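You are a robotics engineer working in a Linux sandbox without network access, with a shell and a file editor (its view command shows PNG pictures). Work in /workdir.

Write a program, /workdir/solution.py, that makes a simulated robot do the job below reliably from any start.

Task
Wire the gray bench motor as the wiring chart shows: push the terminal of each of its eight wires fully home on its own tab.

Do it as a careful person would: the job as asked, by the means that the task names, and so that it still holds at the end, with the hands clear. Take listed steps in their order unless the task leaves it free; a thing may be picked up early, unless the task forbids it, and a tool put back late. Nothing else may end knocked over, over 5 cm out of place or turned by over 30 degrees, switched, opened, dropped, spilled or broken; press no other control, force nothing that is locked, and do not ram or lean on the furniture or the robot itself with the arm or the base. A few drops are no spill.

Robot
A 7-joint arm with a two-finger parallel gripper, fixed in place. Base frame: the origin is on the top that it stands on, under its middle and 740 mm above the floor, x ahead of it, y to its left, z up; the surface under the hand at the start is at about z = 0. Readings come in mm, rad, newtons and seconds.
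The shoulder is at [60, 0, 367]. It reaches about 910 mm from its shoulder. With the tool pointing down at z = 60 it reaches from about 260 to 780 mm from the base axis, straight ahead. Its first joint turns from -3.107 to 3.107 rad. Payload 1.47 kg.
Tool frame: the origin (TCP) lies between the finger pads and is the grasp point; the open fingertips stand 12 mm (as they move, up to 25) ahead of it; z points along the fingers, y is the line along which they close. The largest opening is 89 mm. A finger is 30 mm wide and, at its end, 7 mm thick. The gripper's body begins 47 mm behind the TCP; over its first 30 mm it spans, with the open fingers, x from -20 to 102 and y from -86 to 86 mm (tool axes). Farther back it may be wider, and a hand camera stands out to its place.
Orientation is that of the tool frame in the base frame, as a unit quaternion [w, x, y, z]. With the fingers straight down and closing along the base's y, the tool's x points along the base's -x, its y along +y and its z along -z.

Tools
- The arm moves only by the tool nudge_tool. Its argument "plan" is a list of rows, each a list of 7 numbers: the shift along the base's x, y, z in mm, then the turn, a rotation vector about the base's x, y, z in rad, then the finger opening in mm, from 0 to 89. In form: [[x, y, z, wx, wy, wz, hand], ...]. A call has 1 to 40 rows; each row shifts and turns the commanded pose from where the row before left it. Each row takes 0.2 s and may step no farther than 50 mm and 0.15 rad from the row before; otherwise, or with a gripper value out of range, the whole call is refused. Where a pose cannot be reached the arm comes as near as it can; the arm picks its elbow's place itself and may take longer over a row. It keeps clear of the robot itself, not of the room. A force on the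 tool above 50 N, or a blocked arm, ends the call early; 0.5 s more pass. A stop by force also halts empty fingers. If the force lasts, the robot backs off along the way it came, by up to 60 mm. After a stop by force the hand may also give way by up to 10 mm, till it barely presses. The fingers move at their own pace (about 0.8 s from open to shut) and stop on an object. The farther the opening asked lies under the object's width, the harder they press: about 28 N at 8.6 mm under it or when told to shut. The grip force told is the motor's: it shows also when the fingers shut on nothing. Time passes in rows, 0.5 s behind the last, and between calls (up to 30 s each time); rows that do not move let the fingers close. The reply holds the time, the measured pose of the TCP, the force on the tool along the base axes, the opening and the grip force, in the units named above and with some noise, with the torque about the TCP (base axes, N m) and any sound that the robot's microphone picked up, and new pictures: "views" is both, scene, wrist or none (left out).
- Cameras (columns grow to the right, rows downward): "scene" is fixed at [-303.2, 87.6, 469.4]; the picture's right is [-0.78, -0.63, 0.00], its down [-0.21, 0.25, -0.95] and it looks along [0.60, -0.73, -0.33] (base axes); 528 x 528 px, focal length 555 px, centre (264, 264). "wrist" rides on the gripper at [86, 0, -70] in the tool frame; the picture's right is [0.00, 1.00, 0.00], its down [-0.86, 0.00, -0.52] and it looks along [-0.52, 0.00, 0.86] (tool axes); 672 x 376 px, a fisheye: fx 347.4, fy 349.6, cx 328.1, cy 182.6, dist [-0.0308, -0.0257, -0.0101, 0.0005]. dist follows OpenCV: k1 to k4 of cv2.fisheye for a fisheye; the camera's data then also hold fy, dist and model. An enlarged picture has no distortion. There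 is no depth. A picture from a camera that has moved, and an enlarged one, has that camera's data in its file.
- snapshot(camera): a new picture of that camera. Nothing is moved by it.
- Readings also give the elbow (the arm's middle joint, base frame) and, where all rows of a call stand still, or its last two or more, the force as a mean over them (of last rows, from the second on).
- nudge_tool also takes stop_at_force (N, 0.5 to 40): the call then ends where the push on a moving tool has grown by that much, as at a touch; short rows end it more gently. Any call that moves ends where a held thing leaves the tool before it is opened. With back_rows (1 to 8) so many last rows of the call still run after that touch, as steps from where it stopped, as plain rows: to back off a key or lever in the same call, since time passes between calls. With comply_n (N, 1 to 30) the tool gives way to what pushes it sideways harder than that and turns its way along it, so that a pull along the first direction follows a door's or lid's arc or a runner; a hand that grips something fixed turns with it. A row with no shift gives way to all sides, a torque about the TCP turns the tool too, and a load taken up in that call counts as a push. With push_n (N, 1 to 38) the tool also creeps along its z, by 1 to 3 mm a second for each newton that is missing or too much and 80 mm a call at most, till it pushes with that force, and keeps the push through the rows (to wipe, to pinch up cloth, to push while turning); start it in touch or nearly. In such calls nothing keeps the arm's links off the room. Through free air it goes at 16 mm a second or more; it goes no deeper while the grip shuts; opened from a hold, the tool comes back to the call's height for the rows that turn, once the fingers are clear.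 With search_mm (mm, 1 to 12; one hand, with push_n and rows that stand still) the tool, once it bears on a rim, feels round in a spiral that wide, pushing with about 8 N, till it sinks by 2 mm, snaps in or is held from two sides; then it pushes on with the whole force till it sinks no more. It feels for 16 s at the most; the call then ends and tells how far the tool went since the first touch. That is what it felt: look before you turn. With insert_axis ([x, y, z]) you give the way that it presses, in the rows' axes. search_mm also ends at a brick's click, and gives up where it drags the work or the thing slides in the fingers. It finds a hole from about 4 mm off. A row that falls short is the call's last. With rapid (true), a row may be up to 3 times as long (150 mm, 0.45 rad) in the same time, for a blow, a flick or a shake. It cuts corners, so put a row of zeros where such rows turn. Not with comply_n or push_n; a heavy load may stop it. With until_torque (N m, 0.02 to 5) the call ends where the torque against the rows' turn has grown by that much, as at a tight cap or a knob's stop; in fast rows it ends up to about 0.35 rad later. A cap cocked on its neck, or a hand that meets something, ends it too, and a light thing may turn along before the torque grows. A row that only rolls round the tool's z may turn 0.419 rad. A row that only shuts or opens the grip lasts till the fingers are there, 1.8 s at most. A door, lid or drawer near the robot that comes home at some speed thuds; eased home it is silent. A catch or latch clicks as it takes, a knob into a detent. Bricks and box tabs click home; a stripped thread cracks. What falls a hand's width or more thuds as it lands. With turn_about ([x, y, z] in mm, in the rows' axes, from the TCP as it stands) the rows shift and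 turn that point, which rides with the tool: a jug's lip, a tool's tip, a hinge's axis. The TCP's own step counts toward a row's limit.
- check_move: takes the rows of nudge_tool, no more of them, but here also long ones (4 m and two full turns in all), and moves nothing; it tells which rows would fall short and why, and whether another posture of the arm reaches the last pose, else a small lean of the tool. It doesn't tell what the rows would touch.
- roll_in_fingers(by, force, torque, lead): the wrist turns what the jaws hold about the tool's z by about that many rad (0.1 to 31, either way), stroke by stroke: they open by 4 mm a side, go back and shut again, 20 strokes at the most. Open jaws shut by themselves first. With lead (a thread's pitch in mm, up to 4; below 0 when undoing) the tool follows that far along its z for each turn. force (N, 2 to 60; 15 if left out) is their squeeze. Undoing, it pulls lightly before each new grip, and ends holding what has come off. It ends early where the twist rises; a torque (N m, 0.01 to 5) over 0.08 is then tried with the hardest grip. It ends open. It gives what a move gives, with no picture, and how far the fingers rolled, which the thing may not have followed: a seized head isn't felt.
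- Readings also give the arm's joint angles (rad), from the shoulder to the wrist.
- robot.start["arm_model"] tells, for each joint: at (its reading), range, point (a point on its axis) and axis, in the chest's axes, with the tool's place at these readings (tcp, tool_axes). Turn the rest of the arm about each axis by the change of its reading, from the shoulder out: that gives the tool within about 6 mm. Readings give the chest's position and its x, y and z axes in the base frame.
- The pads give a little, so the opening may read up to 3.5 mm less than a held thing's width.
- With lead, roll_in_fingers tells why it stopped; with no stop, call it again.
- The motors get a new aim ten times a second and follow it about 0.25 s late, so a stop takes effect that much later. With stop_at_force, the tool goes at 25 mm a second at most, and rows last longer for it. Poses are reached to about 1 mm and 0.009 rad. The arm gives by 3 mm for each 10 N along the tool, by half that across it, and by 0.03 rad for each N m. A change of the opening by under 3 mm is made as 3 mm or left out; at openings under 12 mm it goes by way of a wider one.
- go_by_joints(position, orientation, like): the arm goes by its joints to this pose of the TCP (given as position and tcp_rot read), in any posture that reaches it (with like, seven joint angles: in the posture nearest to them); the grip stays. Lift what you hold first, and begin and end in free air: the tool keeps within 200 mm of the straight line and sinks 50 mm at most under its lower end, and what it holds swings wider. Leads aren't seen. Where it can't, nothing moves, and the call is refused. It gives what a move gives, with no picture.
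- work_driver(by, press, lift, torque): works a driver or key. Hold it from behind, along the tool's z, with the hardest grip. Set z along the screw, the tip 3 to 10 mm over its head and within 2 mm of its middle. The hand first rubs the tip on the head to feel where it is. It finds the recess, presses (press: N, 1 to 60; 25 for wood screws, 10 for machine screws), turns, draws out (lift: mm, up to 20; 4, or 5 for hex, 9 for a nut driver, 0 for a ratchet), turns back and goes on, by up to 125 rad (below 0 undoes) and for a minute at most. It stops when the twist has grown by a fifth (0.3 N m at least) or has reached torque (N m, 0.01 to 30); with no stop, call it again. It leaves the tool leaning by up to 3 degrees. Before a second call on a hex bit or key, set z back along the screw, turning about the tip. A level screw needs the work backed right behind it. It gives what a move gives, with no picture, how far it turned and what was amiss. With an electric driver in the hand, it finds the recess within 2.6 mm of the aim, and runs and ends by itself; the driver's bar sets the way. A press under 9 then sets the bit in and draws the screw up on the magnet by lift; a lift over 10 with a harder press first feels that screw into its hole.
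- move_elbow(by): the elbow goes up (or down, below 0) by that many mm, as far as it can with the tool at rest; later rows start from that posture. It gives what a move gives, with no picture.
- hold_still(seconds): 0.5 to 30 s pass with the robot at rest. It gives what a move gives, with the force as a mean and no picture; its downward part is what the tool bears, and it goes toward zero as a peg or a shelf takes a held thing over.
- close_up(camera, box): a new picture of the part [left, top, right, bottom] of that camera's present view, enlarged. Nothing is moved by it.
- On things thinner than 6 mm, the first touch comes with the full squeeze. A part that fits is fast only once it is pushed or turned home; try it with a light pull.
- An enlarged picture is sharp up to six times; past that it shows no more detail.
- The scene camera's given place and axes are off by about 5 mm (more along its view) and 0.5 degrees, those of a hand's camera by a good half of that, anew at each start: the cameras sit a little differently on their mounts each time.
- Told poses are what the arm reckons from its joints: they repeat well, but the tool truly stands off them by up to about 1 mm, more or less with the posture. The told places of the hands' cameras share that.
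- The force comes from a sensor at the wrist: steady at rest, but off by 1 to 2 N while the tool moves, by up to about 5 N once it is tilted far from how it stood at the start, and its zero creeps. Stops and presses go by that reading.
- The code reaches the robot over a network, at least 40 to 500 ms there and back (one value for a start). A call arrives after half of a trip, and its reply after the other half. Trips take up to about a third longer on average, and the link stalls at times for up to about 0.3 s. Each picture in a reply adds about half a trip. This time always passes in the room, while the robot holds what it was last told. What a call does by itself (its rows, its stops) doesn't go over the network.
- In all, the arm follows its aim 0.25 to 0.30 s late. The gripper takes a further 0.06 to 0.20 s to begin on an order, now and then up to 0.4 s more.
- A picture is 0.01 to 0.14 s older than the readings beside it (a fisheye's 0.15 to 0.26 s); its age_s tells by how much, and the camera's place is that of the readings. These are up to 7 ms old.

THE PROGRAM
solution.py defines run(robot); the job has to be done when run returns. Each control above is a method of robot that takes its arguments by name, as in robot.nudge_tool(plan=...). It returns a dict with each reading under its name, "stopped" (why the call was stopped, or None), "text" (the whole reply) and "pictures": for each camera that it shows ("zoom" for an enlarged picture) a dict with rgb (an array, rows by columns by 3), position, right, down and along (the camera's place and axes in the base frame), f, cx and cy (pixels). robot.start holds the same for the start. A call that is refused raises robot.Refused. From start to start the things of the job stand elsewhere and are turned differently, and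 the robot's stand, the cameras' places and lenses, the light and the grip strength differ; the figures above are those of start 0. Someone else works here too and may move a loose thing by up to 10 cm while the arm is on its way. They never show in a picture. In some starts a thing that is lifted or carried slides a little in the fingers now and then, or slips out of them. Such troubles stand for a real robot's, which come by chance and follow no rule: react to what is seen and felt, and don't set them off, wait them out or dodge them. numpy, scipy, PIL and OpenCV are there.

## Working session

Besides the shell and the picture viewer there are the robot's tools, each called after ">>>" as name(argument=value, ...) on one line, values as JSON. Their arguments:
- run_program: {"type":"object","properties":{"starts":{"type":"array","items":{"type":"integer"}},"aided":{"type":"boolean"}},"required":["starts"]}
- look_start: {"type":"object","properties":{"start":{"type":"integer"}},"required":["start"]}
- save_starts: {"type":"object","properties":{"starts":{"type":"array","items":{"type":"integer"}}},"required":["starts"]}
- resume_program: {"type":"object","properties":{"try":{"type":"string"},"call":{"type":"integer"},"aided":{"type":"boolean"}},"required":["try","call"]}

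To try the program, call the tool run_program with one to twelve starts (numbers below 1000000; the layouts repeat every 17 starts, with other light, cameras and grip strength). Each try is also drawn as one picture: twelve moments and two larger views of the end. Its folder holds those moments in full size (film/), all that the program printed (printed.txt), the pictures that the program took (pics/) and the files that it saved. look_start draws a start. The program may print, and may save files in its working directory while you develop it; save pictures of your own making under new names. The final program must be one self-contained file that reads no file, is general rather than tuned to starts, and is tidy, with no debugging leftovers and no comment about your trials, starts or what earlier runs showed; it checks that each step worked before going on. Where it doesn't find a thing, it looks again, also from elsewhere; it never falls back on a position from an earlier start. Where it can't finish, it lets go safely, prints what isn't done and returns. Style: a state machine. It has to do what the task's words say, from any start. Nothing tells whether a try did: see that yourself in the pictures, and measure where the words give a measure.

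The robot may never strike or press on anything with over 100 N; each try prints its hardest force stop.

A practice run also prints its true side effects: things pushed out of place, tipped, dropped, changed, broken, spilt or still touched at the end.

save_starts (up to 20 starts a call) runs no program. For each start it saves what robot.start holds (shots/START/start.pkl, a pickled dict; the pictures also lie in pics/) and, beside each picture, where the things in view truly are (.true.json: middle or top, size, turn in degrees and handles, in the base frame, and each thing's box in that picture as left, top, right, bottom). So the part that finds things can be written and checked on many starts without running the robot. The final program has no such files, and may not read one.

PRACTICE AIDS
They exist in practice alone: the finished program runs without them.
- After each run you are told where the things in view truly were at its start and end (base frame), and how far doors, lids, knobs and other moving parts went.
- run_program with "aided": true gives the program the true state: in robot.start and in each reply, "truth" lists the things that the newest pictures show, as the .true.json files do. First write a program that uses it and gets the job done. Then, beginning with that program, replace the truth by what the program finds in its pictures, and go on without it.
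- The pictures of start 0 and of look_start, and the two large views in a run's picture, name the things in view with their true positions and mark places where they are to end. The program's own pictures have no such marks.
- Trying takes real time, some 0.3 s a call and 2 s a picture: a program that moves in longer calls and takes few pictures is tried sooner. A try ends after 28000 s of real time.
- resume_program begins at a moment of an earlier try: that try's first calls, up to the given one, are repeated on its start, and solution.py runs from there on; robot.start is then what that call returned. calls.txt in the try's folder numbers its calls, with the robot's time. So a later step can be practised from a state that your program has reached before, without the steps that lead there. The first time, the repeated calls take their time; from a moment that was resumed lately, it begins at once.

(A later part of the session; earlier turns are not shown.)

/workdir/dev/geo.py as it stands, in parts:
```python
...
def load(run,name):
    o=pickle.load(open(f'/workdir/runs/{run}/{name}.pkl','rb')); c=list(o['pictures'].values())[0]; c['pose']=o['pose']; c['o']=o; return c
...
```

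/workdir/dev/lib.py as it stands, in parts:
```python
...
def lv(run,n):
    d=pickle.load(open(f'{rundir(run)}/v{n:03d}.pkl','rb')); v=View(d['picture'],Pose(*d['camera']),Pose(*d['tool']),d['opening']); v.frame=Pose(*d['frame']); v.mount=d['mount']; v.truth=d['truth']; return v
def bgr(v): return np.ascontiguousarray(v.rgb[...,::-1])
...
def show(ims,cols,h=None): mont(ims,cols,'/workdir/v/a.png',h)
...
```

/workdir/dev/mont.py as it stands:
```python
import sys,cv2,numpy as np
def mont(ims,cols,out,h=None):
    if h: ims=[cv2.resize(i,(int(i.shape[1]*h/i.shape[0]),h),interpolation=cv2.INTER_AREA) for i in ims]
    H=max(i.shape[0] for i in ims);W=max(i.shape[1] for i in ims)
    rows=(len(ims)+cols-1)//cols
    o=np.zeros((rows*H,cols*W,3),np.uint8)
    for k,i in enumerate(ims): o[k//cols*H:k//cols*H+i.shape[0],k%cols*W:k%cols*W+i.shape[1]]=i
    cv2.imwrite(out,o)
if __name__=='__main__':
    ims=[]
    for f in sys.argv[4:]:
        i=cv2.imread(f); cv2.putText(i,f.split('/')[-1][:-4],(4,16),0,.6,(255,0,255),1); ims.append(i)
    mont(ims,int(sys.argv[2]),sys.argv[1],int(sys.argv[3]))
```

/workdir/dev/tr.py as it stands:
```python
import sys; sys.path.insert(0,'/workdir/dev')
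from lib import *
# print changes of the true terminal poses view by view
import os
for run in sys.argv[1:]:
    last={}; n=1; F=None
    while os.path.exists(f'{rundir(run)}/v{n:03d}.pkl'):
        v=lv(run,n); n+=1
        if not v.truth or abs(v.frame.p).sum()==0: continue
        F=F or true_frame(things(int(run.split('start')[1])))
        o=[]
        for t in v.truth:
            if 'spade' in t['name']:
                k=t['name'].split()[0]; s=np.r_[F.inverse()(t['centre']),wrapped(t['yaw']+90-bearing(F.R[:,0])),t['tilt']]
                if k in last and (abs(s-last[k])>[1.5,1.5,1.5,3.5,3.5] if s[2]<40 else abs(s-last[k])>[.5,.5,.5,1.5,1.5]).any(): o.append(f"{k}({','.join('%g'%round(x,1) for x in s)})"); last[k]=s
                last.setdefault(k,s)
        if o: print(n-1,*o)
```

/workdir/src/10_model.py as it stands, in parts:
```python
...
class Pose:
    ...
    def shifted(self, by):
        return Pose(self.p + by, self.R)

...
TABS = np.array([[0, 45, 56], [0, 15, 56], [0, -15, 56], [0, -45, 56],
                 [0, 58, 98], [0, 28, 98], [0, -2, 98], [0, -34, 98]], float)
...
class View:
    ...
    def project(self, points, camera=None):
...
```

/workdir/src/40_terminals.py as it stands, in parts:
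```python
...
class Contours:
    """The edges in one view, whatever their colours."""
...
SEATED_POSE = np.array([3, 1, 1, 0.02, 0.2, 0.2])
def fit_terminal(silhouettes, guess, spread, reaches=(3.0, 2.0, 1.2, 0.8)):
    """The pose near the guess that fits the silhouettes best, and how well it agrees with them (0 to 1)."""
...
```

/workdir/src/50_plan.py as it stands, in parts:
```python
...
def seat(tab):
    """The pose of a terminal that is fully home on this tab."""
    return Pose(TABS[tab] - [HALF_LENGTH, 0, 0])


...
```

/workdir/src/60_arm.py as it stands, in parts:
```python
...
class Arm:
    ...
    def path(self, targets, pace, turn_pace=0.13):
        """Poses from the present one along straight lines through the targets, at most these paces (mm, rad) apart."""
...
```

```bash
cd /workdir; python -c "
import pickle,glob
for s in (28,25,33,18,19):
    d=pickle.load(open(f'shots/{s}/start.pkl','rb')); print(s, d['position'], d['tcp_rot'], d['joint angles'])
"; cat dev/lib.py | head -60; cat dev/hd2.py; grep -n "snap\|pushed\|seat\|== " runs/024_start33/log.txt | cut -c1-170 | sed -n 1,90p
```

```text
28 [431.1, -23.8, 353.2] [0.0, 0.001, 1.0, 0.0] [1.323, -0.894, -1.031, 2.253, -0.735, 1.487, -2.548]
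25 [44.5, -508.4, 363.0] [0.0, -0.001, 1.0, 0.0] [-1.557, 0.108, -0.047, 1.806, 0.005, 1.227, 1.536]
33 [322.2, -358.6, 339.2] [0.0, -0.001, 1.0, 0.0] [-0.967, -0.091, 0.026, 2.107, 0.003, 1.124, 2.199]
18 [324.4, -232.4, 440.5] [0.0, 0.0, 1.0, -0.001] [-0.716, -0.429, -0.003, 2.131, -0.003, 1.438, 2.423]
19 [370.1, 128.3, 388.0] [0.0, 0.0, 1.0, 0.0] [1.194, -0.63, -0.62, 2.311, -0.356, 1.379, -2.4]
import glob,sys,pickle,json
sys.path.insert(0,'/workdir/dev')
from mont import mont
def note(*a): print(*a)
for _f in sorted(glob.glob('/workdir/src/[0-8]*.py')): exec(compile(open(_f).read(),_f,'exec'))
np.set_printoptions(suppress=True,precision=2,linewidth=170)
def cam_pose(c): return Pose(c['position'],np.stack([c['right'],c['down'],c['along']],1))
def true_frame(things):
    T={t['name']:t for t in things}
    w=np.array(max(T['white motor wire']['corners'],key=lambda p:p[2])); r=np.array(max(T['yellow motor wire']['corners'],key=lambda p:p[2]))
    H=round((bearing(w-r)-90)/90)*90; R=turn('z',H); o=w-R@[4.5,82.5,0]; o[2]=0
    return Pose(o,R)
def things(s):
    L=[]
    for f in glob.glob(f'/workdir/shots/{s%17}/pics/*.true.json'): L+=json.load(open(f))['things']
    return L
def rundir(r): return glob.glob(f'/workdir/runs/{r}')[0]
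def lv(run,n):
    d=pickle.load(open(f'{rundir(run)}/v{n:03d}.pkl','rb')); v=View(d['picture'],Pose(*d['camera']),Pose(*d['tool']),d['opening']); v.frame=Pose(*d['frame']); v.mount=d['mount']; v.truth=d['truth']; return v
def bgr(v): return np.ascontiguousarray(v.rgb[...,::-1])
def dots(im,px,col=(255,0,255),r=0):
    for p in np.reshape(px,(-1,2)): cv2.circle(im,(int(p[0]),int(p[1])),r,col,-1)
    return im
def label(im,t): cv2.putText(im,str(t),(4,24),0,.9,(255,0,255),2); return im
def show(ims,cols,h=None): mont(ims,cols,'/workdir/v/a.png',h)
NAMES='yellow brown red orange black white blue green'.split()
COLS=np.array([(0,220,220),(40,60,120),(0,0,255),(0,140,255),(0,0,0),(255,255,255),(255,0,0),(0,180,0),(170,170,170)],np.uint8)
def paint(l): return COLS[l]
def plan(S):
    im=np.full((672,672,3),170,np.uint8)
    for k,P in enumerate(S.points):
        c=tuple(int(x) for x in COLS[k]); dots(im,np.stack([336+2*P[:,1],460+2*P[:,0]],1),c,1); dots(im,np.stack([336+2*P[:,1],668-2*P[:,2]],1),c,1)
    return im
import sys; sys.path.insert(0,'/workdir/dev')
import lib
from hd import *
import time
N=[]
lib.note=lambda *a:N.append(a)
D=dataset(sys.argv[1:]); R=[]
t0=time.time()
for d in D:
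    v=d['v']; rev=d['guess'][0]>0
    if d['state']=='lift' or d['run'][:3]=='016': z=d['guess'][2]; x=d['guess'][0]
    c=v.frame.inverse()@Arm.told_camera(v.picture); v.tool=v.tool.shifted(c.p-v.tool([86.63,-0.4,-69.74])); true=v.tool.inverse()(truth_of(v,d['tab'])[0])
    h=measure_hold(v,Pose([x,0,z],facing(180*rev).T)); a=N[-1][1]
    if h is None: print(d['run'],d['n'],d['tab'],d['state'],'NONE',a,true,d['tilt'],v.opening); continue
    e=np.r_[(h.p-true)[[0,2]],attitude(v.tool@h)[1]-(d['tilt']-90),a]; R.append(e)
    if (abs(e[:3])>[2.2,2,5]).any(): print(d['run'],d['n'],d['tab'],d['state'],e,N[-1][2:],v.opening)
R=np.array(R); print(len(R),R.mean(0),R.std(0),np.percentile(R[:,3],[0,5,50]),(time.time()-t0)/len(D))
1:[0s c1] == find_motor None
5:[7s c6] == calibrate None
30:[42s c41] == read_chart None
33:[47s c45] == survey None
41:[60s c57] == choose None
43:[60s c58] == approach 5
49:[72s c63] == part_wires 5
51:[77s c64] == pick 5
55:[82s c67] == set_down 5
59:[88s c70] == let_go 5
61:[90s c71] == withdraw 5
64:[95s c74] == survey 5
72:[107s c86] == choose 5
74:[107s c87] == approach 6
80:[120s c92] == part_wires 6
82:[125s c93] == pick 6
88:[132s c98] == set_down 6
92:[138s c101] == let_go 6
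94:[139s c102] == withdraw 6
97:[144s c105] == survey 6
106:[160s c118] == choose 6
109:[160s c119] == approach 2
115:[171s c124] == part_wires 2
117:[176s c125] == pick 2
121:[181s c128] == let_go 2
123:[182s c129] == withdraw 2
126:[188s c132] == survey 2
134:[199s c144] == choose 2
137:[199s c145] == approach 2
143:[211s c150] == part_wires 2
145:[216s c151] == pick 2
149:[221s c154] == let_go 2
151:[222s c155] == withdraw 2
154:[227s c158] == survey 2
162:[238s c170] == choose 2
165:[238s c171] == approach 2
171:[251s c176] == part_wires 2
173:[255s c177] == pick 2
177:[261s c180] == set_down 2
181:[268s c183] == let_go 2
183:[269s c184] == withdraw 2
186:[275s c187] == survey 2
194:[286s c199] == choose 2
196:[286s c200] == approach 2
202:[300s c205] == part_wires 2
204:[305s c206] == pick 2
210:[313s c211] == lift 2
215:[317s c214] == carry 2
220:[329s c217] == push 2
226:   c224 n3 w0 [-24.8 -12.4  78.9] yaw0.0 tilt2.0 F [-13.9   0.6   0.1] 10.9 27.7 j-0.3,0.4,0.5,1.7 snap 
230:[346s c227] pushed True [ 1.95 -0.23 -0.76] pull 5.2 0.2 [ 2.5 -0.2  0.7]
232:[347s c228] == release 2
235:[352s c230] == withdraw 2
238:[357s c233] == survey 2
247:[370s c246] == choose 2
249:[370s c247] == approach 3
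255:[385s c252] == part_wires 3
262:[394s c257] == pick 3
268:[402s c262] == lift 3
273:[405s c265] == carry 3
278:[416s c268] == push 3
285:   c276 n3 w0 [-27.4 -48.1  78.3] yaw-0.2 tilt2.1 F [-21.7   0.3   1.3] 10.9 28.0 j0.0,0.1,0.9,1.9 snap 
288:[434s c278] pushed True [-1.5  -0.28 -0.07] pull 5.5 0.6 [ 2.  -1.2  0.7]
290:[435s c279] == release 3
293:[439s c281] == withdraw 3
296:[444s c284] == survey 3
304:[456s c296] == choose 3
306:[456s c297] == approach 1
312:[474s c302] == part_wires 1
314:[479s c303] == pick 1
320:[486s c308] == lift 1
325:[490s c311] == carry 1
331:[503s c315] == push 1
336:   c321 n3 w0 [-25.9  14.8  76.9] yaw-0.1 tilt2.3 F [-12.8  -1.1  -0.8] 10.2 27.6 j-0.2,0.3,0.5,1.8 snap 
340:[518s c324] pushed True [ 0.21 -0.31 -0.13] pull 5.6 0.2 [ 2.9  -1.61 -1.5 ]
342:[520s c325] == release 1
345:[525s c327] == withdraw 1
348:[530s c330] == survey 1
356:[541s c342] == choose 1
358:[541s c343] == approach 0
364:[560s c348] == part_wires 0
366:[565s c349] == pick 0
372:[573s c354] == lift 0
377:[576s c357] == carry 0
383:[592s c361] == push 0
388:   c367 n3 w0 [-25.8  44.7  76.9] yaw-0.1 tilt1.7 F [-12.5   0.7   0.7] 10.2 27.7 j-0.4,0.4,0.5,1.7 snap 
392:[608s c370] pushed True [ 0.6  -0.31 -0.05] pull 5.7 0.2 [ 3.2  -1.11 -1.  ]
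394:[608s c371] == release 0
397:[613s c373] == withdraw 0
400:[618s c376] == inspect 0
```

```bash
cd /workdir; cat dev/hd.py; cat > dev/hs.py <<'E'
import sys,glob,re,numpy as np
np.set_printoptions(suppress=True,precision=1,linewidth=170)
R={}
for pat in sys.argv[1:]:
  for f in sorted(glob.glob(f'/workdir/runs/{pat}/log.txt')):
    for l in open(f):
        m=re.search(r'== (\w+) (\w+)',l)
        if m: st,tab=m.groups()
        m=re.search(r'view (\d+)',l)
        if m: n=m.group(1)
        if 'agreement' in l: ag=l.split('agreement')[1].strip()
        if '] hold ' in l:
            v=[np.array(x.replace(',',' ').split(),float) for x in re.findall(r'\[([-\d. ,]+)\]',l)]
            if len(v)<3: print(f.split('/')[3],l.strip()); continue
            g,m_,t=v[:3]; e=np.r_[(t-g)[[0,2]],(m_-t)[[0,2]]]
            R.setdefault(st,[]).append(e)
            if (abs(e)>1.9).any(): print(f.split('/')[3],n,st,tab,'true-guess',e[:2],'meas-true',e[2:],ag,l.split(',')[-1].strip())
for k,v in R.items(): print(k,len(v),np.mean(v,0).round(2).tolist(),np.std(v,0).round(2).tolist())
E
python dev/hs.py '023*' '024*'
```

```text
import sys; sys.path.insert(0,'/workdir/dev')
from sv2 import *
import re
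def dataset(runs):
    D=[]
    for run in runs:
        last=tab=None; state=None
        for l in open(rundir(run)+'/log.txt'):
            m=re.search(r'\] view (\d+)',l)
            if m: last=int(m.group(1))
            m=re.search(r'== (\w+) (\d)',l)
            if m: state,tab=m.group(1),int(m.group(2))
            m=re.search(r'\] hold \[([^\]]*)\]',l)
            if m:
                v=lv(run,last); p,t=truth_of(v,tab)
                if p is None: continue
                D.append(dict(run=run,n=last,tab=tab,state=state,guess=np.array(m.group(1).split(),float),true=v.tool.inverse()(p),tilt=t['tilt'],v=v))
    return D
if __name__=='__main__':
    D=dataset(['019_start0','019_start2','019_start6','019_start15'])
    # vertical profiles mapped on the terminal's top plane
    ims=[]
    for d in D:
        if d['state']!='lift' or abs(d['tilt']-90)>1 or abs(d['v'].tool.R[2,2])<0.999: continue
        v=d['v']; rev=d['guess'][0]>0
        g=v.tool@Pose(d['guess'],facing(180*rev).T)
        import lib; lib.note=lambda *a:None
        pose,ag=fit_terminal([Contours(v,g.p)],g,np.array([3,1,.01,.001,.001,.001]),(1.5,1,.6))
        xs=np.arange(-22,20,0.05); ys=np.arange(-7,7,0.1)
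        P=np.stack(np.meshgrid(xs,ys,[3.3],indexing='ij'),-1)[:,:,0]
        px=v.project(pose(P)).astype(np.float32)-0.5
        im=cv2.remap(bgr(v),px[...,0],px[...,1],cv2.INTER_LINEAR); im=(255*(im/255)**0.6).astype(np.uint8)
        for x in range(-20,20,1): cv2.line(im,(0,int((x+22)/0.05)),(12 if x%5==0 else 5,int((x+22)/0.05)),(255,0,255) if x else (0,255,0),1)
        if ag>0.85: ims.append(im)
    cv2.imwrite('/workdir/v/a.png',np.hstack(ims[2:16]))
023_start0 41 carry 0 true-guess [-0.1  3.8] meas-true [ 2.5 -2.3] 0.84 [-2.51  0.01 -1.36] [ 8. -5.] 109)
023_start0 65 lift 5 true-guess [0.5 2.5] meas-true [ 1.  -2.1] 0.64 [ 1.5   0.   -0.47] [2. 0.] 90)
023_start0 66 carry 5 true-guess [-1.8  2.4] meas-true [ 1.8 -2.4] 0.8 [0. 0. 0.] [-0.  0.] 88)
023_start9 29 lift 2 true-guess [0.9 0.1] meas-true [-1.9  0.4] 0.94 [ 1.    0.   -0.47] [2. 0.] 90)
023_start9 35 lift 3 true-guess [ 2.2 -1.2] meas-true [-2.2  1.2] 0.9 [-0.    0.    0.07] [4. 0.] 93)
024_start18 49 lift 4 true-guess [0.3 4.2] meas-true [ 3.4 -3.9] 0.86 [ 3.72  0.   -0.26] [14.  0.] 102)
024_start18 50 carry 4 true-guess [-3.9  4.3] meas-true [ 3.9 -4.3] 0.75 [0. 0. 0.] [-0.  0.] 94)
024_start18 51 push 4 true-guess [-7.4  5.2] meas-true [ 3.7 -4.4] 0.69 [-3.75  0.    0.07] [4. 0.] 99)
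024_start19 67 lift 6 true-guess [ 1.7 -0.1] meas-true [-1.9  0.1] 0.98 [0.25 0.   0.  ] [-0.  0.] 90)
024_start20 66 lift 7 true-guess [-2.1  0.9] meas-true [ 2.4 -1.5] 0.91 [0.25 0.   0.53] [2. 0.] 90)
024_start31 36 lift 1 true-guess [ 2.3 -0.3] meas-true [-1.1  0.3] 0.95 [-1.25  0.    0.  ] [-0.  0.] 90)
lift 113 [0.12, 0.03, -0.18, 0.02] [0.93, 0.66, 0.9, 0.66]
carry 113 [0.18, 0.1, -0.18, -0.07] [0.77, 0.75, 0.81, 0.72]
push 3 [-2.61, 2.58, 1.37, -2.11] [3.36, 1.9, 1.64, 1.63]
```

```bash
cd /workdir; cat > dev/se.py <<'E'
import sys; sys.path.insert(0,'/workdir/dev')
from lib import *
import lib,re
def inspections(pats):
    for pat in pats:
        for f in sorted(glob.glob(f'/workdir/runs/{pat}/log.txt')):
            run=f.split('/')[3]; cur=None
            for l in open(f):
                if '== ' in l:
                    if cur and cur[2]: yield cur
                    cur=(run,[],[]) if '== inspect' in l else None
                m=re.search(r'\] view (\d+)',l)
                if m and cur: cur[1].append(int(m.group(1)))
                m=re.search(r'\] seat \[([^\]]*)\]',l)
                if m and cur: cur[2].append(int(np.argmin(np.linalg.norm(TABS-np.array(m.group(1).split(),float),axis=1))))
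if __name__=='__main__':
  for run,ns,tabs in inspections(sys.argv[1:]):
    views=[lv(run,n) for n in ns]
    for tab in tabs:
        home=seat(tab); C=[Contours(v,home.p) for v in views]; o=[]
        for out in (0,2.5,5):
            p,a=fit_terminal(C,home.shifted([-out,0,0]),SEATED_POSE,(1.5,1,.6)); o.append('%5.1f/%.2f'%(p.p[0]+13.5,a))
        print(run,ns[0],tab,*o)
E
python dev/se.py 024_start33 024_start18 024_start20; python - <<'E'
import sys; sys.path.insert(0,'/workdir/dev')
from se import *
run,ns,tabs=next(inspections(['024_start33']))
ims=[]
for n in ns:
    v=lv(run,n); c=v.project(seat(3).p).astype(int); im=np.pad(bgr(v),((100,100),(100,100),(0,0)))[c[1]:c[1]+200,c[0]:c[0]+200]; ims.append(cv2.resize(im,(500,500),interpolation=cv2.INTER_CUBIC))
show(ims,3)
E
```

```text
024_start33 57 0   0.6/0.95   0.5/0.95  -3.5/0.56
024_start33 57 1   0.8/0.92   0.1/0.81  -5.2/0.48
024_start33 57 2   0.3/0.95   0.0/0.84  -6.4/0.49
024_start33 57 3   0.7/0.74  -2.8/0.89  -2.9/0.89
024_start33 84 0   0.5/0.87   0.5/0.88  -3.9/0.53
024_start33 84 1  -0.1/0.90  -0.1/0.90  -5.9/0.46
024_start33 84 2  -0.1/0.87  -0.1/0.87  -4.1/0.58
024_start33 84 3   0.2/0.64  -2.9/0.72  -2.9/0.71
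024_start33 84 4  -0.0/0.82  -0.0/0.82  -3.8/0.47
024_start33 84 5   0.4/0.91   0.4/0.91  -4.6/0.53
024_start33 84 6   0.4/0.88   0.4/0.89  -4.5/0.57
024_start33 84 7  -0.0/0.91  -0.0/0.91  -4.3/0.53
024_start18 36 0   0.3/0.94   0.3/0.94  -1.7/0.61
024_start18 36 1  -0.3/0.86  -0.3/0.86  -4.2/0.53
024_start18 36 2   0.3/0.92  -0.5/0.85  -2.5/0.59
024_start18 36 3   0.3/0.91   0.2/0.93  -2.4/0.66
024_start18 64 0   0.3/0.88   0.3/0.88  -4.1/0.49
024_start18 64 1  -0.3/0.86  -0.4/0.86  -4.4/0.52
024_start18 64 2  -0.2/0.77  -0.3/0.75  -2.7/0.56
024_start18 64 3   0.0/0.83   0.0/0.83  -2.6/0.59
024_start18 64 4  -0.2/0.78  -0.2/0.77  -2.5/0.53
024_start18 64 5   0.2/0.86   0.2/0.86  -5.3/0.48
024_start18 64 6   0.2/0.88  -0.4/0.74  -4.6/0.55
024_start18 64 7  -0.3/0.89  -0.3/0.89  -3.1/0.53
024_start20 41 0   0.7/0.93   0.6/0.92  -1.7/0.62
024_start20 41 1   0.1/0.86   0.1/0.87  -4.7/0.48
024_start20 41 2   0.1/0.89   0.1/0.89  -2.8/0.57
024_start20 41 3   0.7/0.92   0.2/0.84  -1.9/0.62
024_start20 68 0   0.2/0.84   0.2/0.85  -2.2/0.60
024_start20 68 1  -0.1/0.78  -0.1/0.88  -4.7/0.49
024_start20 68 2   0.3/0.75  -0.1/0.84  -2.8/0.55
024_start20 68 3   0.5/0.79   0.1/0.75  -2.9/0.52
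024_start20 68 4  -0.1/0.78  -0.1/0.78  -3.4/0.49
024_start20 68 5   0.4/0.78   0.4/0.77  -5.1/0.47
024_start20 68 6   0.3/0.85   0.1/0.86  -4.1/0.49
024_start20 68 7   0.0/0.81   0.0/0.81  -4.1/0.43
```

View /workdir/v/a.png

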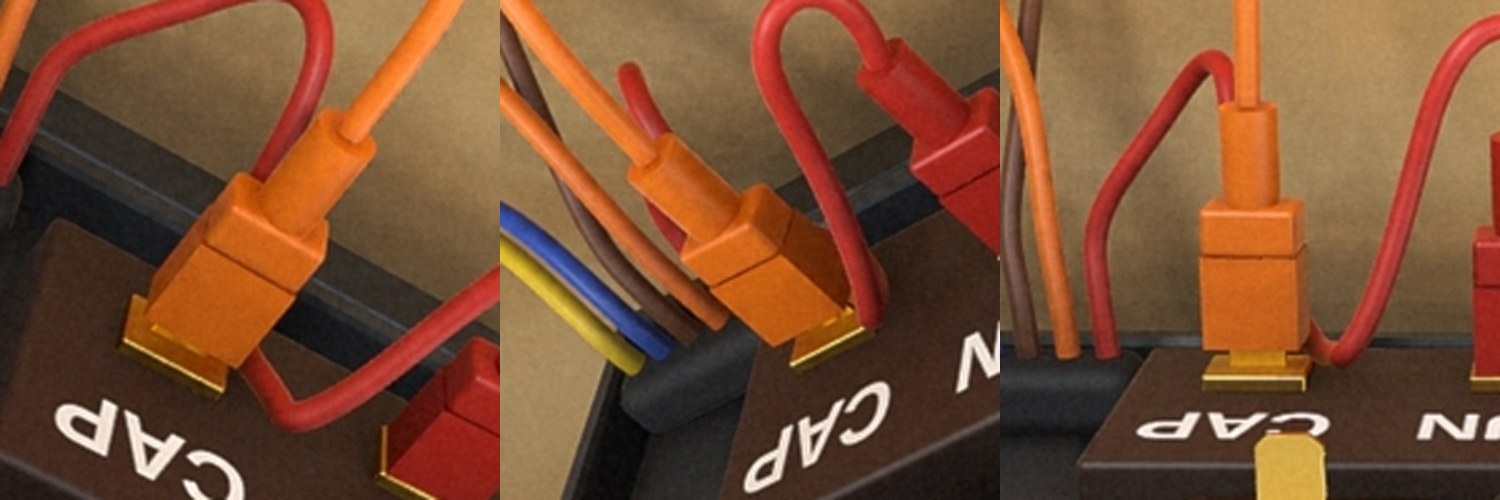

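```bash
cd /workdir; sed -n 106,182p runs/024_start33/log.txt | grep -v "view\|w89" | cut -c1-200; python dev/tr.py 024_start33 | grep -i red | head -8; grep -h -A4 "replan.*ends" runs/02[34]*/log.txt | grep replan | cut -c1-140; grep -h " w22 " runs/02[34]*/log.txt | grep " n1 " | cut -c1-120
```

```text
[160s c118] == choose 6
[160s c118] plan 2 True 170 None
[160s c119] plan 2 False 230 ('ends', 70, 35.0, [10.6, -0.0, 24.0], [0.41, 0.02])
[160s c119] == approach 2
   c120 n4 w35 [-86.8 -25.9 185.1] yaw2.0 tilt0.0 F [-0.5  0.   0.4] 35.2 0.0 j0.1,-0.0,0.8,1.9  
   c121 n21 w35 [-56.7 -25.9  86.6] yaw2.3 tilt24.2 F [ 0.1 -0.5  0.1] 35.2 0.0 j0.4,0.4,0.5,1.4  
[171s c123] close look [-33.26 -24.12   3.29] 94.1 [-0.59 -0.12 -0.  ] [0.94 0.9 ] free [-32.67 -24.06   2.79] [94. -0.  2.] [0.94 0.96]
[171s c124] replan 2 False ('ends', 70, 35.0, [10.6, 0.0, 24.0], [0.41, 0.03])
[171s c124] == part_wires 2
   c125 n12 w35 [-38.6 -25.   39.5] yaw4.0 tilt24.2 F [-0.  -0.7  0.2] 35.2 0.0 j0.4,0.3,0.5,1.4  
[176s c125] == pick 2
   c127 n6 w35 [-33.9 -25.1  29.6] yaw4.4 tilt23.8 F [ 0.2 -0.8  1.7] 35.5 0.1 j0.4,0.3,0.5,1.4  
[180s c127] down [-0.54 -0.98  0.12]
   c128 n1 w22 [-33.3 -24.4  31.8] yaw4.5 tilt23.8 F [-0.8  0.2  4.3] 22.1 2.0 j0.4,0.3,0.5,1.4  
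[181s c128] == let_go 2
   c129 n1 w22 [-33.1 -24.6  31.8] yaw4.5 tilt23.9 F [-0.4  0.4  5.4] 22.4 2.1 j0.4,0.3,0.5,1.4  
[182s c129] == withdraw 2
   c131 n13 w22 [-58.3 -26.9  86.1] yaw4.4 tilt23.8 F [-0.  -0.5 -0. ] 21.8 0.1 j0.4,0.3,0.6,1.4  
   c132 n4 w22 [-85.8 -28.9 185.5] yaw4.4 tilt-0.1 F [-0.2  0.1 -0.1] 21.8 0.0 j0.1,-0.1,0.8,1.8  
[188s c132] == survey 2
[199s c144] loose {2: (-31, -25, 3, 93, 0, 0), 3: (-76, -44, 3, 82, 0, 0), 1: (-107, -69, 3, 81, 0, 0), 0: (-181, -61, 3, 82, 0, 0), 5: (-76, 75, 3, -124, 0, 0), 4: (-111, 75, 3, -93, 0, 0), 6: (-154,
[199s c144] == choose 2
[199s c144] plan 2 True 170 None
[199s c145] plan 2 False 305 ('ends', 160, 35.0, [10.6, 0.0, 24.0], [0.41, 0.02])
[199s c145] == approach 2
   c146 n4 w35 [-84.5 -27.6 184.3] yaw3.1 tilt0.2 F [-0.3  0.3  0.3] 34.9 0.0 j-0.0,0.0,0.8,1.8  
   c147 n21 w35 [-56.2 -26.1  86.3] yaw3.7 tilt24.1 F [-0.2 -0.6 -0.3] 34.9 0.0 j0.3,0.5,0.6,1.3  
[211s c149] close look [-31.59 -24.79   3.3 ] 94.2 [-0.23  0.12 -0.  ] [0.94 0.95] free [-31.25 -24.76   3.01] [94. -0. -0.] [0.94 0.96]
[211s c150] replan 2 False ('ends', 160, 35.0, [10.6, 0.0, 24.0], [0.41, 0.03])
[211s c150] == part_wires 2
   c151 n12 w35 [-37.6 -25.1  39.8] yaw4.0 tilt23.8 F [-0.  -0.4  0.2] 34.9 0.0 j0.3,0.5,0.5,1.3  
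[216s c151] == pick 2
   c153 n6 w35 [-31.9 -25.3  30.1] yaw4.5 tilt23.8 F [ 0.3 -0.2  1. ] 34.9 0.0 j0.3,0.5,0.5,1.3  
[219s c153] down [-0.2  -0.51  0.62]
   c154 n1 w22 [-32.  -26.1  32.3] yaw4.5 tilt23.8 F [-0.8  0.6  3.7] 22.1 0.7 j0.3,0.5,0.5,1.3  
[221s c154] == let_go 2
   c155 n1 w22 [-32.  -26.1  32.4] yaw4.5 tilt23.8 F [-1.1  0.8  5.3] 22.1 1.0 j0.3,0.5,0.5,1.3  
[222s c155] == withdraw 2
   c157 n13 w22 [-56.5 -26.2  86.4] yaw4.5 tilt23.8 F [ 0.4 -0.4  0.2] 21.8 0.1 j0.3,0.5,0.6,1.3  
   c158 n4 w22 [-84.5 -28.8 185.3] yaw4.3 tilt0.1 F [-0.1  0.1 -0.2] 21.8 0.1 j-0.0,0.0,0.8,1.8  
[227s c158] == survey 2
[238s c170] loose {2: (-30, -27, 3, 92, 0, 0), 3: (-76, -44, 3, 82, 0, 0), 1: (-107, -68, 3, 81, 0, 0), 0: (-181, -61, 3, 82, 0, 0), 5: (-76, 75, 3, -124, 0, 0), 4: (-110, 75, 3, -93, 0, 0), 6: (-154,
[238s c170] == choose 2
[238s c170] plan 2 True 170 None
[238s c171] plan 2 False 380 ('ends', 250, 35.0, [10.6, 0.0, 24.0], [0.41, 0.01])
[238s c171] == approach 2
   c172 n4 w35 [-82.6 -28.  184.9] yaw1.5 tilt0.1 F [-0.1  0.   0.2] 34.9 0.0 j-0.2,0.1,0.8,1.8  
   c173 n21 w35 [-55.3 -27.9  86.9] yaw1.8 tilt24.0 F [-0.  -0.4  0.2] 34.9 0.1 j0.2,0.6,0.6,1.3  
[251s c175] close look [-30.15 -26.9    3.29] 93.1 [-0.2  -0.37 -0.  ] [0.94 0.95] free [-29.77 -26.85   2.97] [93.  0.  0.] [0.94 0.96]
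[251s c176] replan 2 False ('ends', 250, 35.0, [10.6, 0.0, 24.0], [0.41, 0.02])
[251s c176] == part_wires 2
   c177 n12 w35 [-35.9 -26.7  39.8] yaw3.0 tilt24.0 F [-0.  -0.5  0.3] 34.9 0.2 j0.2,0.6,0.5,1.2  
[255s c177] == pick 2
   c179 n6 w35 [-30.6 -27.3  29.8] yaw2.9 tilt24.0 F [-0.2 -0.9  1.2] 35.2 0.3 j0.2,0.6,0.5,1.2  
[259s c179] down [-0.35 -0.4   0.32]
   c180 n1 w22 [-30.7 -27.2  29.8] yaw3.4 tilt24.0 F [-1.3  0.6  4.6] 26.2 15.2 j0.2,0.6,0.5,1.2  stopped in row 1: the held thing left the tool; the commanded pose is 
[261s c180] == set_down 2
[261s c180] rest [-70.   30.    3.3] 94
   c182 n18 w22 [-73.2  30.3  37.8] yaw4.7 tilt23.9 F [ 0.2 -0.6  0.3] 26.9 16.3 j0.2,0.7,0.4,1.1  
   c183 n3 w22 [-70.7  29.6  30. ] yaw4.6 tilt24.3 F [-0.  -0.6  0.5] 26.9 16.6 j0.2,0.7,0.4,1.0  stopped in row 3: the force on the tool changed by as much as was aske
[268s c183] == let_go 2
   c184 n1 w33 [-70.2  30.1  30. ] yaw4.4 tilt23.9 F [ 0.2 -0.5  0.5] 33.3 0.0 j0.2,0.7,0.4,1.1  
24 red(-31.5,-25.5,3,94,91)
28 red(-30.5,-27.5,3,93,91)
32 red(-57.5,16.5,4,108,90)
36 red(-63.5,14.5,33,108,90)
37 red(-35.5,-14.5,57,1,93)
38 red(-13.5,-15.5,56,0,90)
[74s c63] replan 5 False ('ends', 63, 35.0, [9.8, 0.0, 23.9], [0.21, -0.02])
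[75s c65] replan 5 False ('ends', 71, 35.0, [10.6, 0.0, 24.0], [0.41, 0.01])
[131s c94] replan 2 False ('ends', 95, 35.0, [10.4, 0.0, 24.0], [0.5, 0.03])
[238s c156] replan 2 False ('ends', 172, 35.0, [10.5, 0.0, 24.0], [0.49, 0.08])
[62s c64] replan 5 False ('ends', 69, 35.0, [10.2, 0.0, 23.9], [0.31, -0.01])
[154s c130] replan 2 False ('ends', 71, 35.0, [10.6, 0.0, 24.0], [0.4, -0.05])
[86s c64] replan 5 False ('ends', 63, 35.0, [9.8, 0.0, 23.9], [0.21, 0.01])
[199s c124] replan 2 False ('ends', 67, 35.0, [10.2, 0.0, 23.9], [0.31, 0.04])
[124s c95] replan 2 False ('ends', 94, 35.0, [10.4, 0.0, 24.0], [0.5, 0.03])
[107s c94] replan 2 False ('ends', 66, 35.0, [10.2, 0.0, 23.9], [0.31, -0.01])
[69s c63] replan 5 False ('ends', 71, 35.0, [10.2, 0.0, 23.9], [0.31, 0.0])
[116s c92] replan 2 False ('ends', 63, 35.0, [9.8, 0.0, 23.9], [0.21, -0.03])
[72s c63] replan 5 False ('ends', 70, 35.0, [10.2, 0.0, 23.9], [0.31, -0.02])
[171s c124] replan 2 False ('ends', 70, 35.0, [10.6, 0.0, 24.0], [0.41, 0.03])
[211s c150] replan 2 False ('ends', 160, 35.0, [10.6, 0.0, 24.0], [0.41, 0.03])
[251s c176] replan 2 False ('ends', 250, 35.0, [10.6, 0.0, 24.0], [0.41, 0.02])
   c67 n1 w22 [-44.7  51.9  30. ] yaw-5.7 tilt12.4 F [-0.2 -0.2  0.8] 27.3 12.9 j0.1,0.5,0.3,1.5  
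   c69 n1 w22 [-34.6  32.2  30.2] yaw1.9 tilt24.1 F [ 0.4 -0.2  0.1] 26.9 16.1 j-0.0,1.6,0.4,0.5  
   c102 n1 w22 [-29.5 -83.   29.5] yaw3.9 tilt29.6 F [-0.8 -0.7  0.8] 22.4 1.1 j0.2,0.7,0.5,1.1  
   c103 n1 w22 [-29.2 -82.9  29.5] yaw3.9 tilt29.6 F [-1.3 -1.9  0.9] 22.4 1.0 j0.2,0.7,0.5,1.1  
   c164 n1 w22 [-32.  -84.1  30.4] yaw9.4 tilt30.1 F [-0.9 -0.3  1.6] 22.0 0.6 j0.3,0.5,0.6,1.1  stopped in row 1: the h
   c165 n1 w22 [-32.1 -84.1  30.5] yaw9.3 tilt30.1 F [-0.6 -0.4  1. ] 22.0 0.6 j0.3,0.5,0.6,1.1  
   c72 n1 w22 [-31.5  81.3  29.6] yaw-1.7 tilt17.8 F [-0.3 -0.1  1.5] 27.4 16.6 j0.2,0.5,0.3,1.6  
   c134 n1 w22 [-34.9 -27.   30. ] yaw-7.4 tilt24.0 F [-0.3 -0.1  2.2] 27.7 16.5 j-0.0,0.8,0.6,1.4  
   c68 n1 w22 [-45.5  55.3  29.6] yaw2.4 tilt11.9 F [-0.3 -0.1  1.7] 27.2 16.3 j0.2,0.3,0.3,1.7  
   c128 n1 w22 [-36.  -36.6  30.1] yaw7.2 tilt18.1 F [-0.9 -0.2  2.4] 27.2 16.8 j0.0,0.6,0.6,1.4  
   c99 n1 w22 [-28.8 -83.   30.3] yaw3.8 tilt30.2 F [-0.5 -0.3  2.4] 27.5 11.7 j0.3,0.6,0.5,1.2  
   c98 n1 w22 [-34.8 -41.7  30. ] yaw-2.4 tilt17.9 F [0. 0. 2.] 27.2 13.8 j0.1,0.5,0.5,1.5  
   c67 n1 w22 [-32.8  67.2  29.7] yaw0.1 tilt17.8 F [-0.6  0.1  2.2] 27.3 13.3 j0.3,0.8,0.2,1.3  
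   c96 n1 w22 [-43.5 -38.4  29.9] yaw-7.3 tilt12.2 F [-0.1 -0.1  1.6] 27.3 12.3 j-0.0,0.5,0.4,1.7  
   c67 n1 w22 [-34.8  62.9  30.6] yaw-4.9 tilt18.1 F [-0.1 -0.2  2.1] 27.2 15.9 j0.2,0.8,0.3,1.3  
   c128 n1 w22 [-33.3 -24.4  31.8] yaw4.5 tilt23.8 F [-0.8  0.2  4.3] 22.1 2.0 j0.4,0.3,0.5,1.4  
   c129 n1 w22 [-33.1 -24.6  31.8] yaw4.5 tilt23.9 F [-0.4  0.4  5.4] 22.4 2.1 j0.4,0.3,0.5,1.4  
   c154 n1 w22 [-32.  -26.1  32.3] yaw4.5 tilt23.8 F [-0.8  0.6  3.7] 22.1 0.7 j0.3,0.5,0.5,1.3  
   c155 n1 w22 [-32.  -26.1  32.4] yaw4.5 tilt23.8 F [-1.1  0.8  5.3] 22.1 1.0 j0.3,0.5,0.5,1.3  
   c180 n1 w22 [-30.7 -27.2  29.8] yaw3.4 tilt24.0 F [-1.3  0.6  4.6] 26.2 15.2 j0.2,0.6,0.5,1.2  stopped in row 1: the 
```

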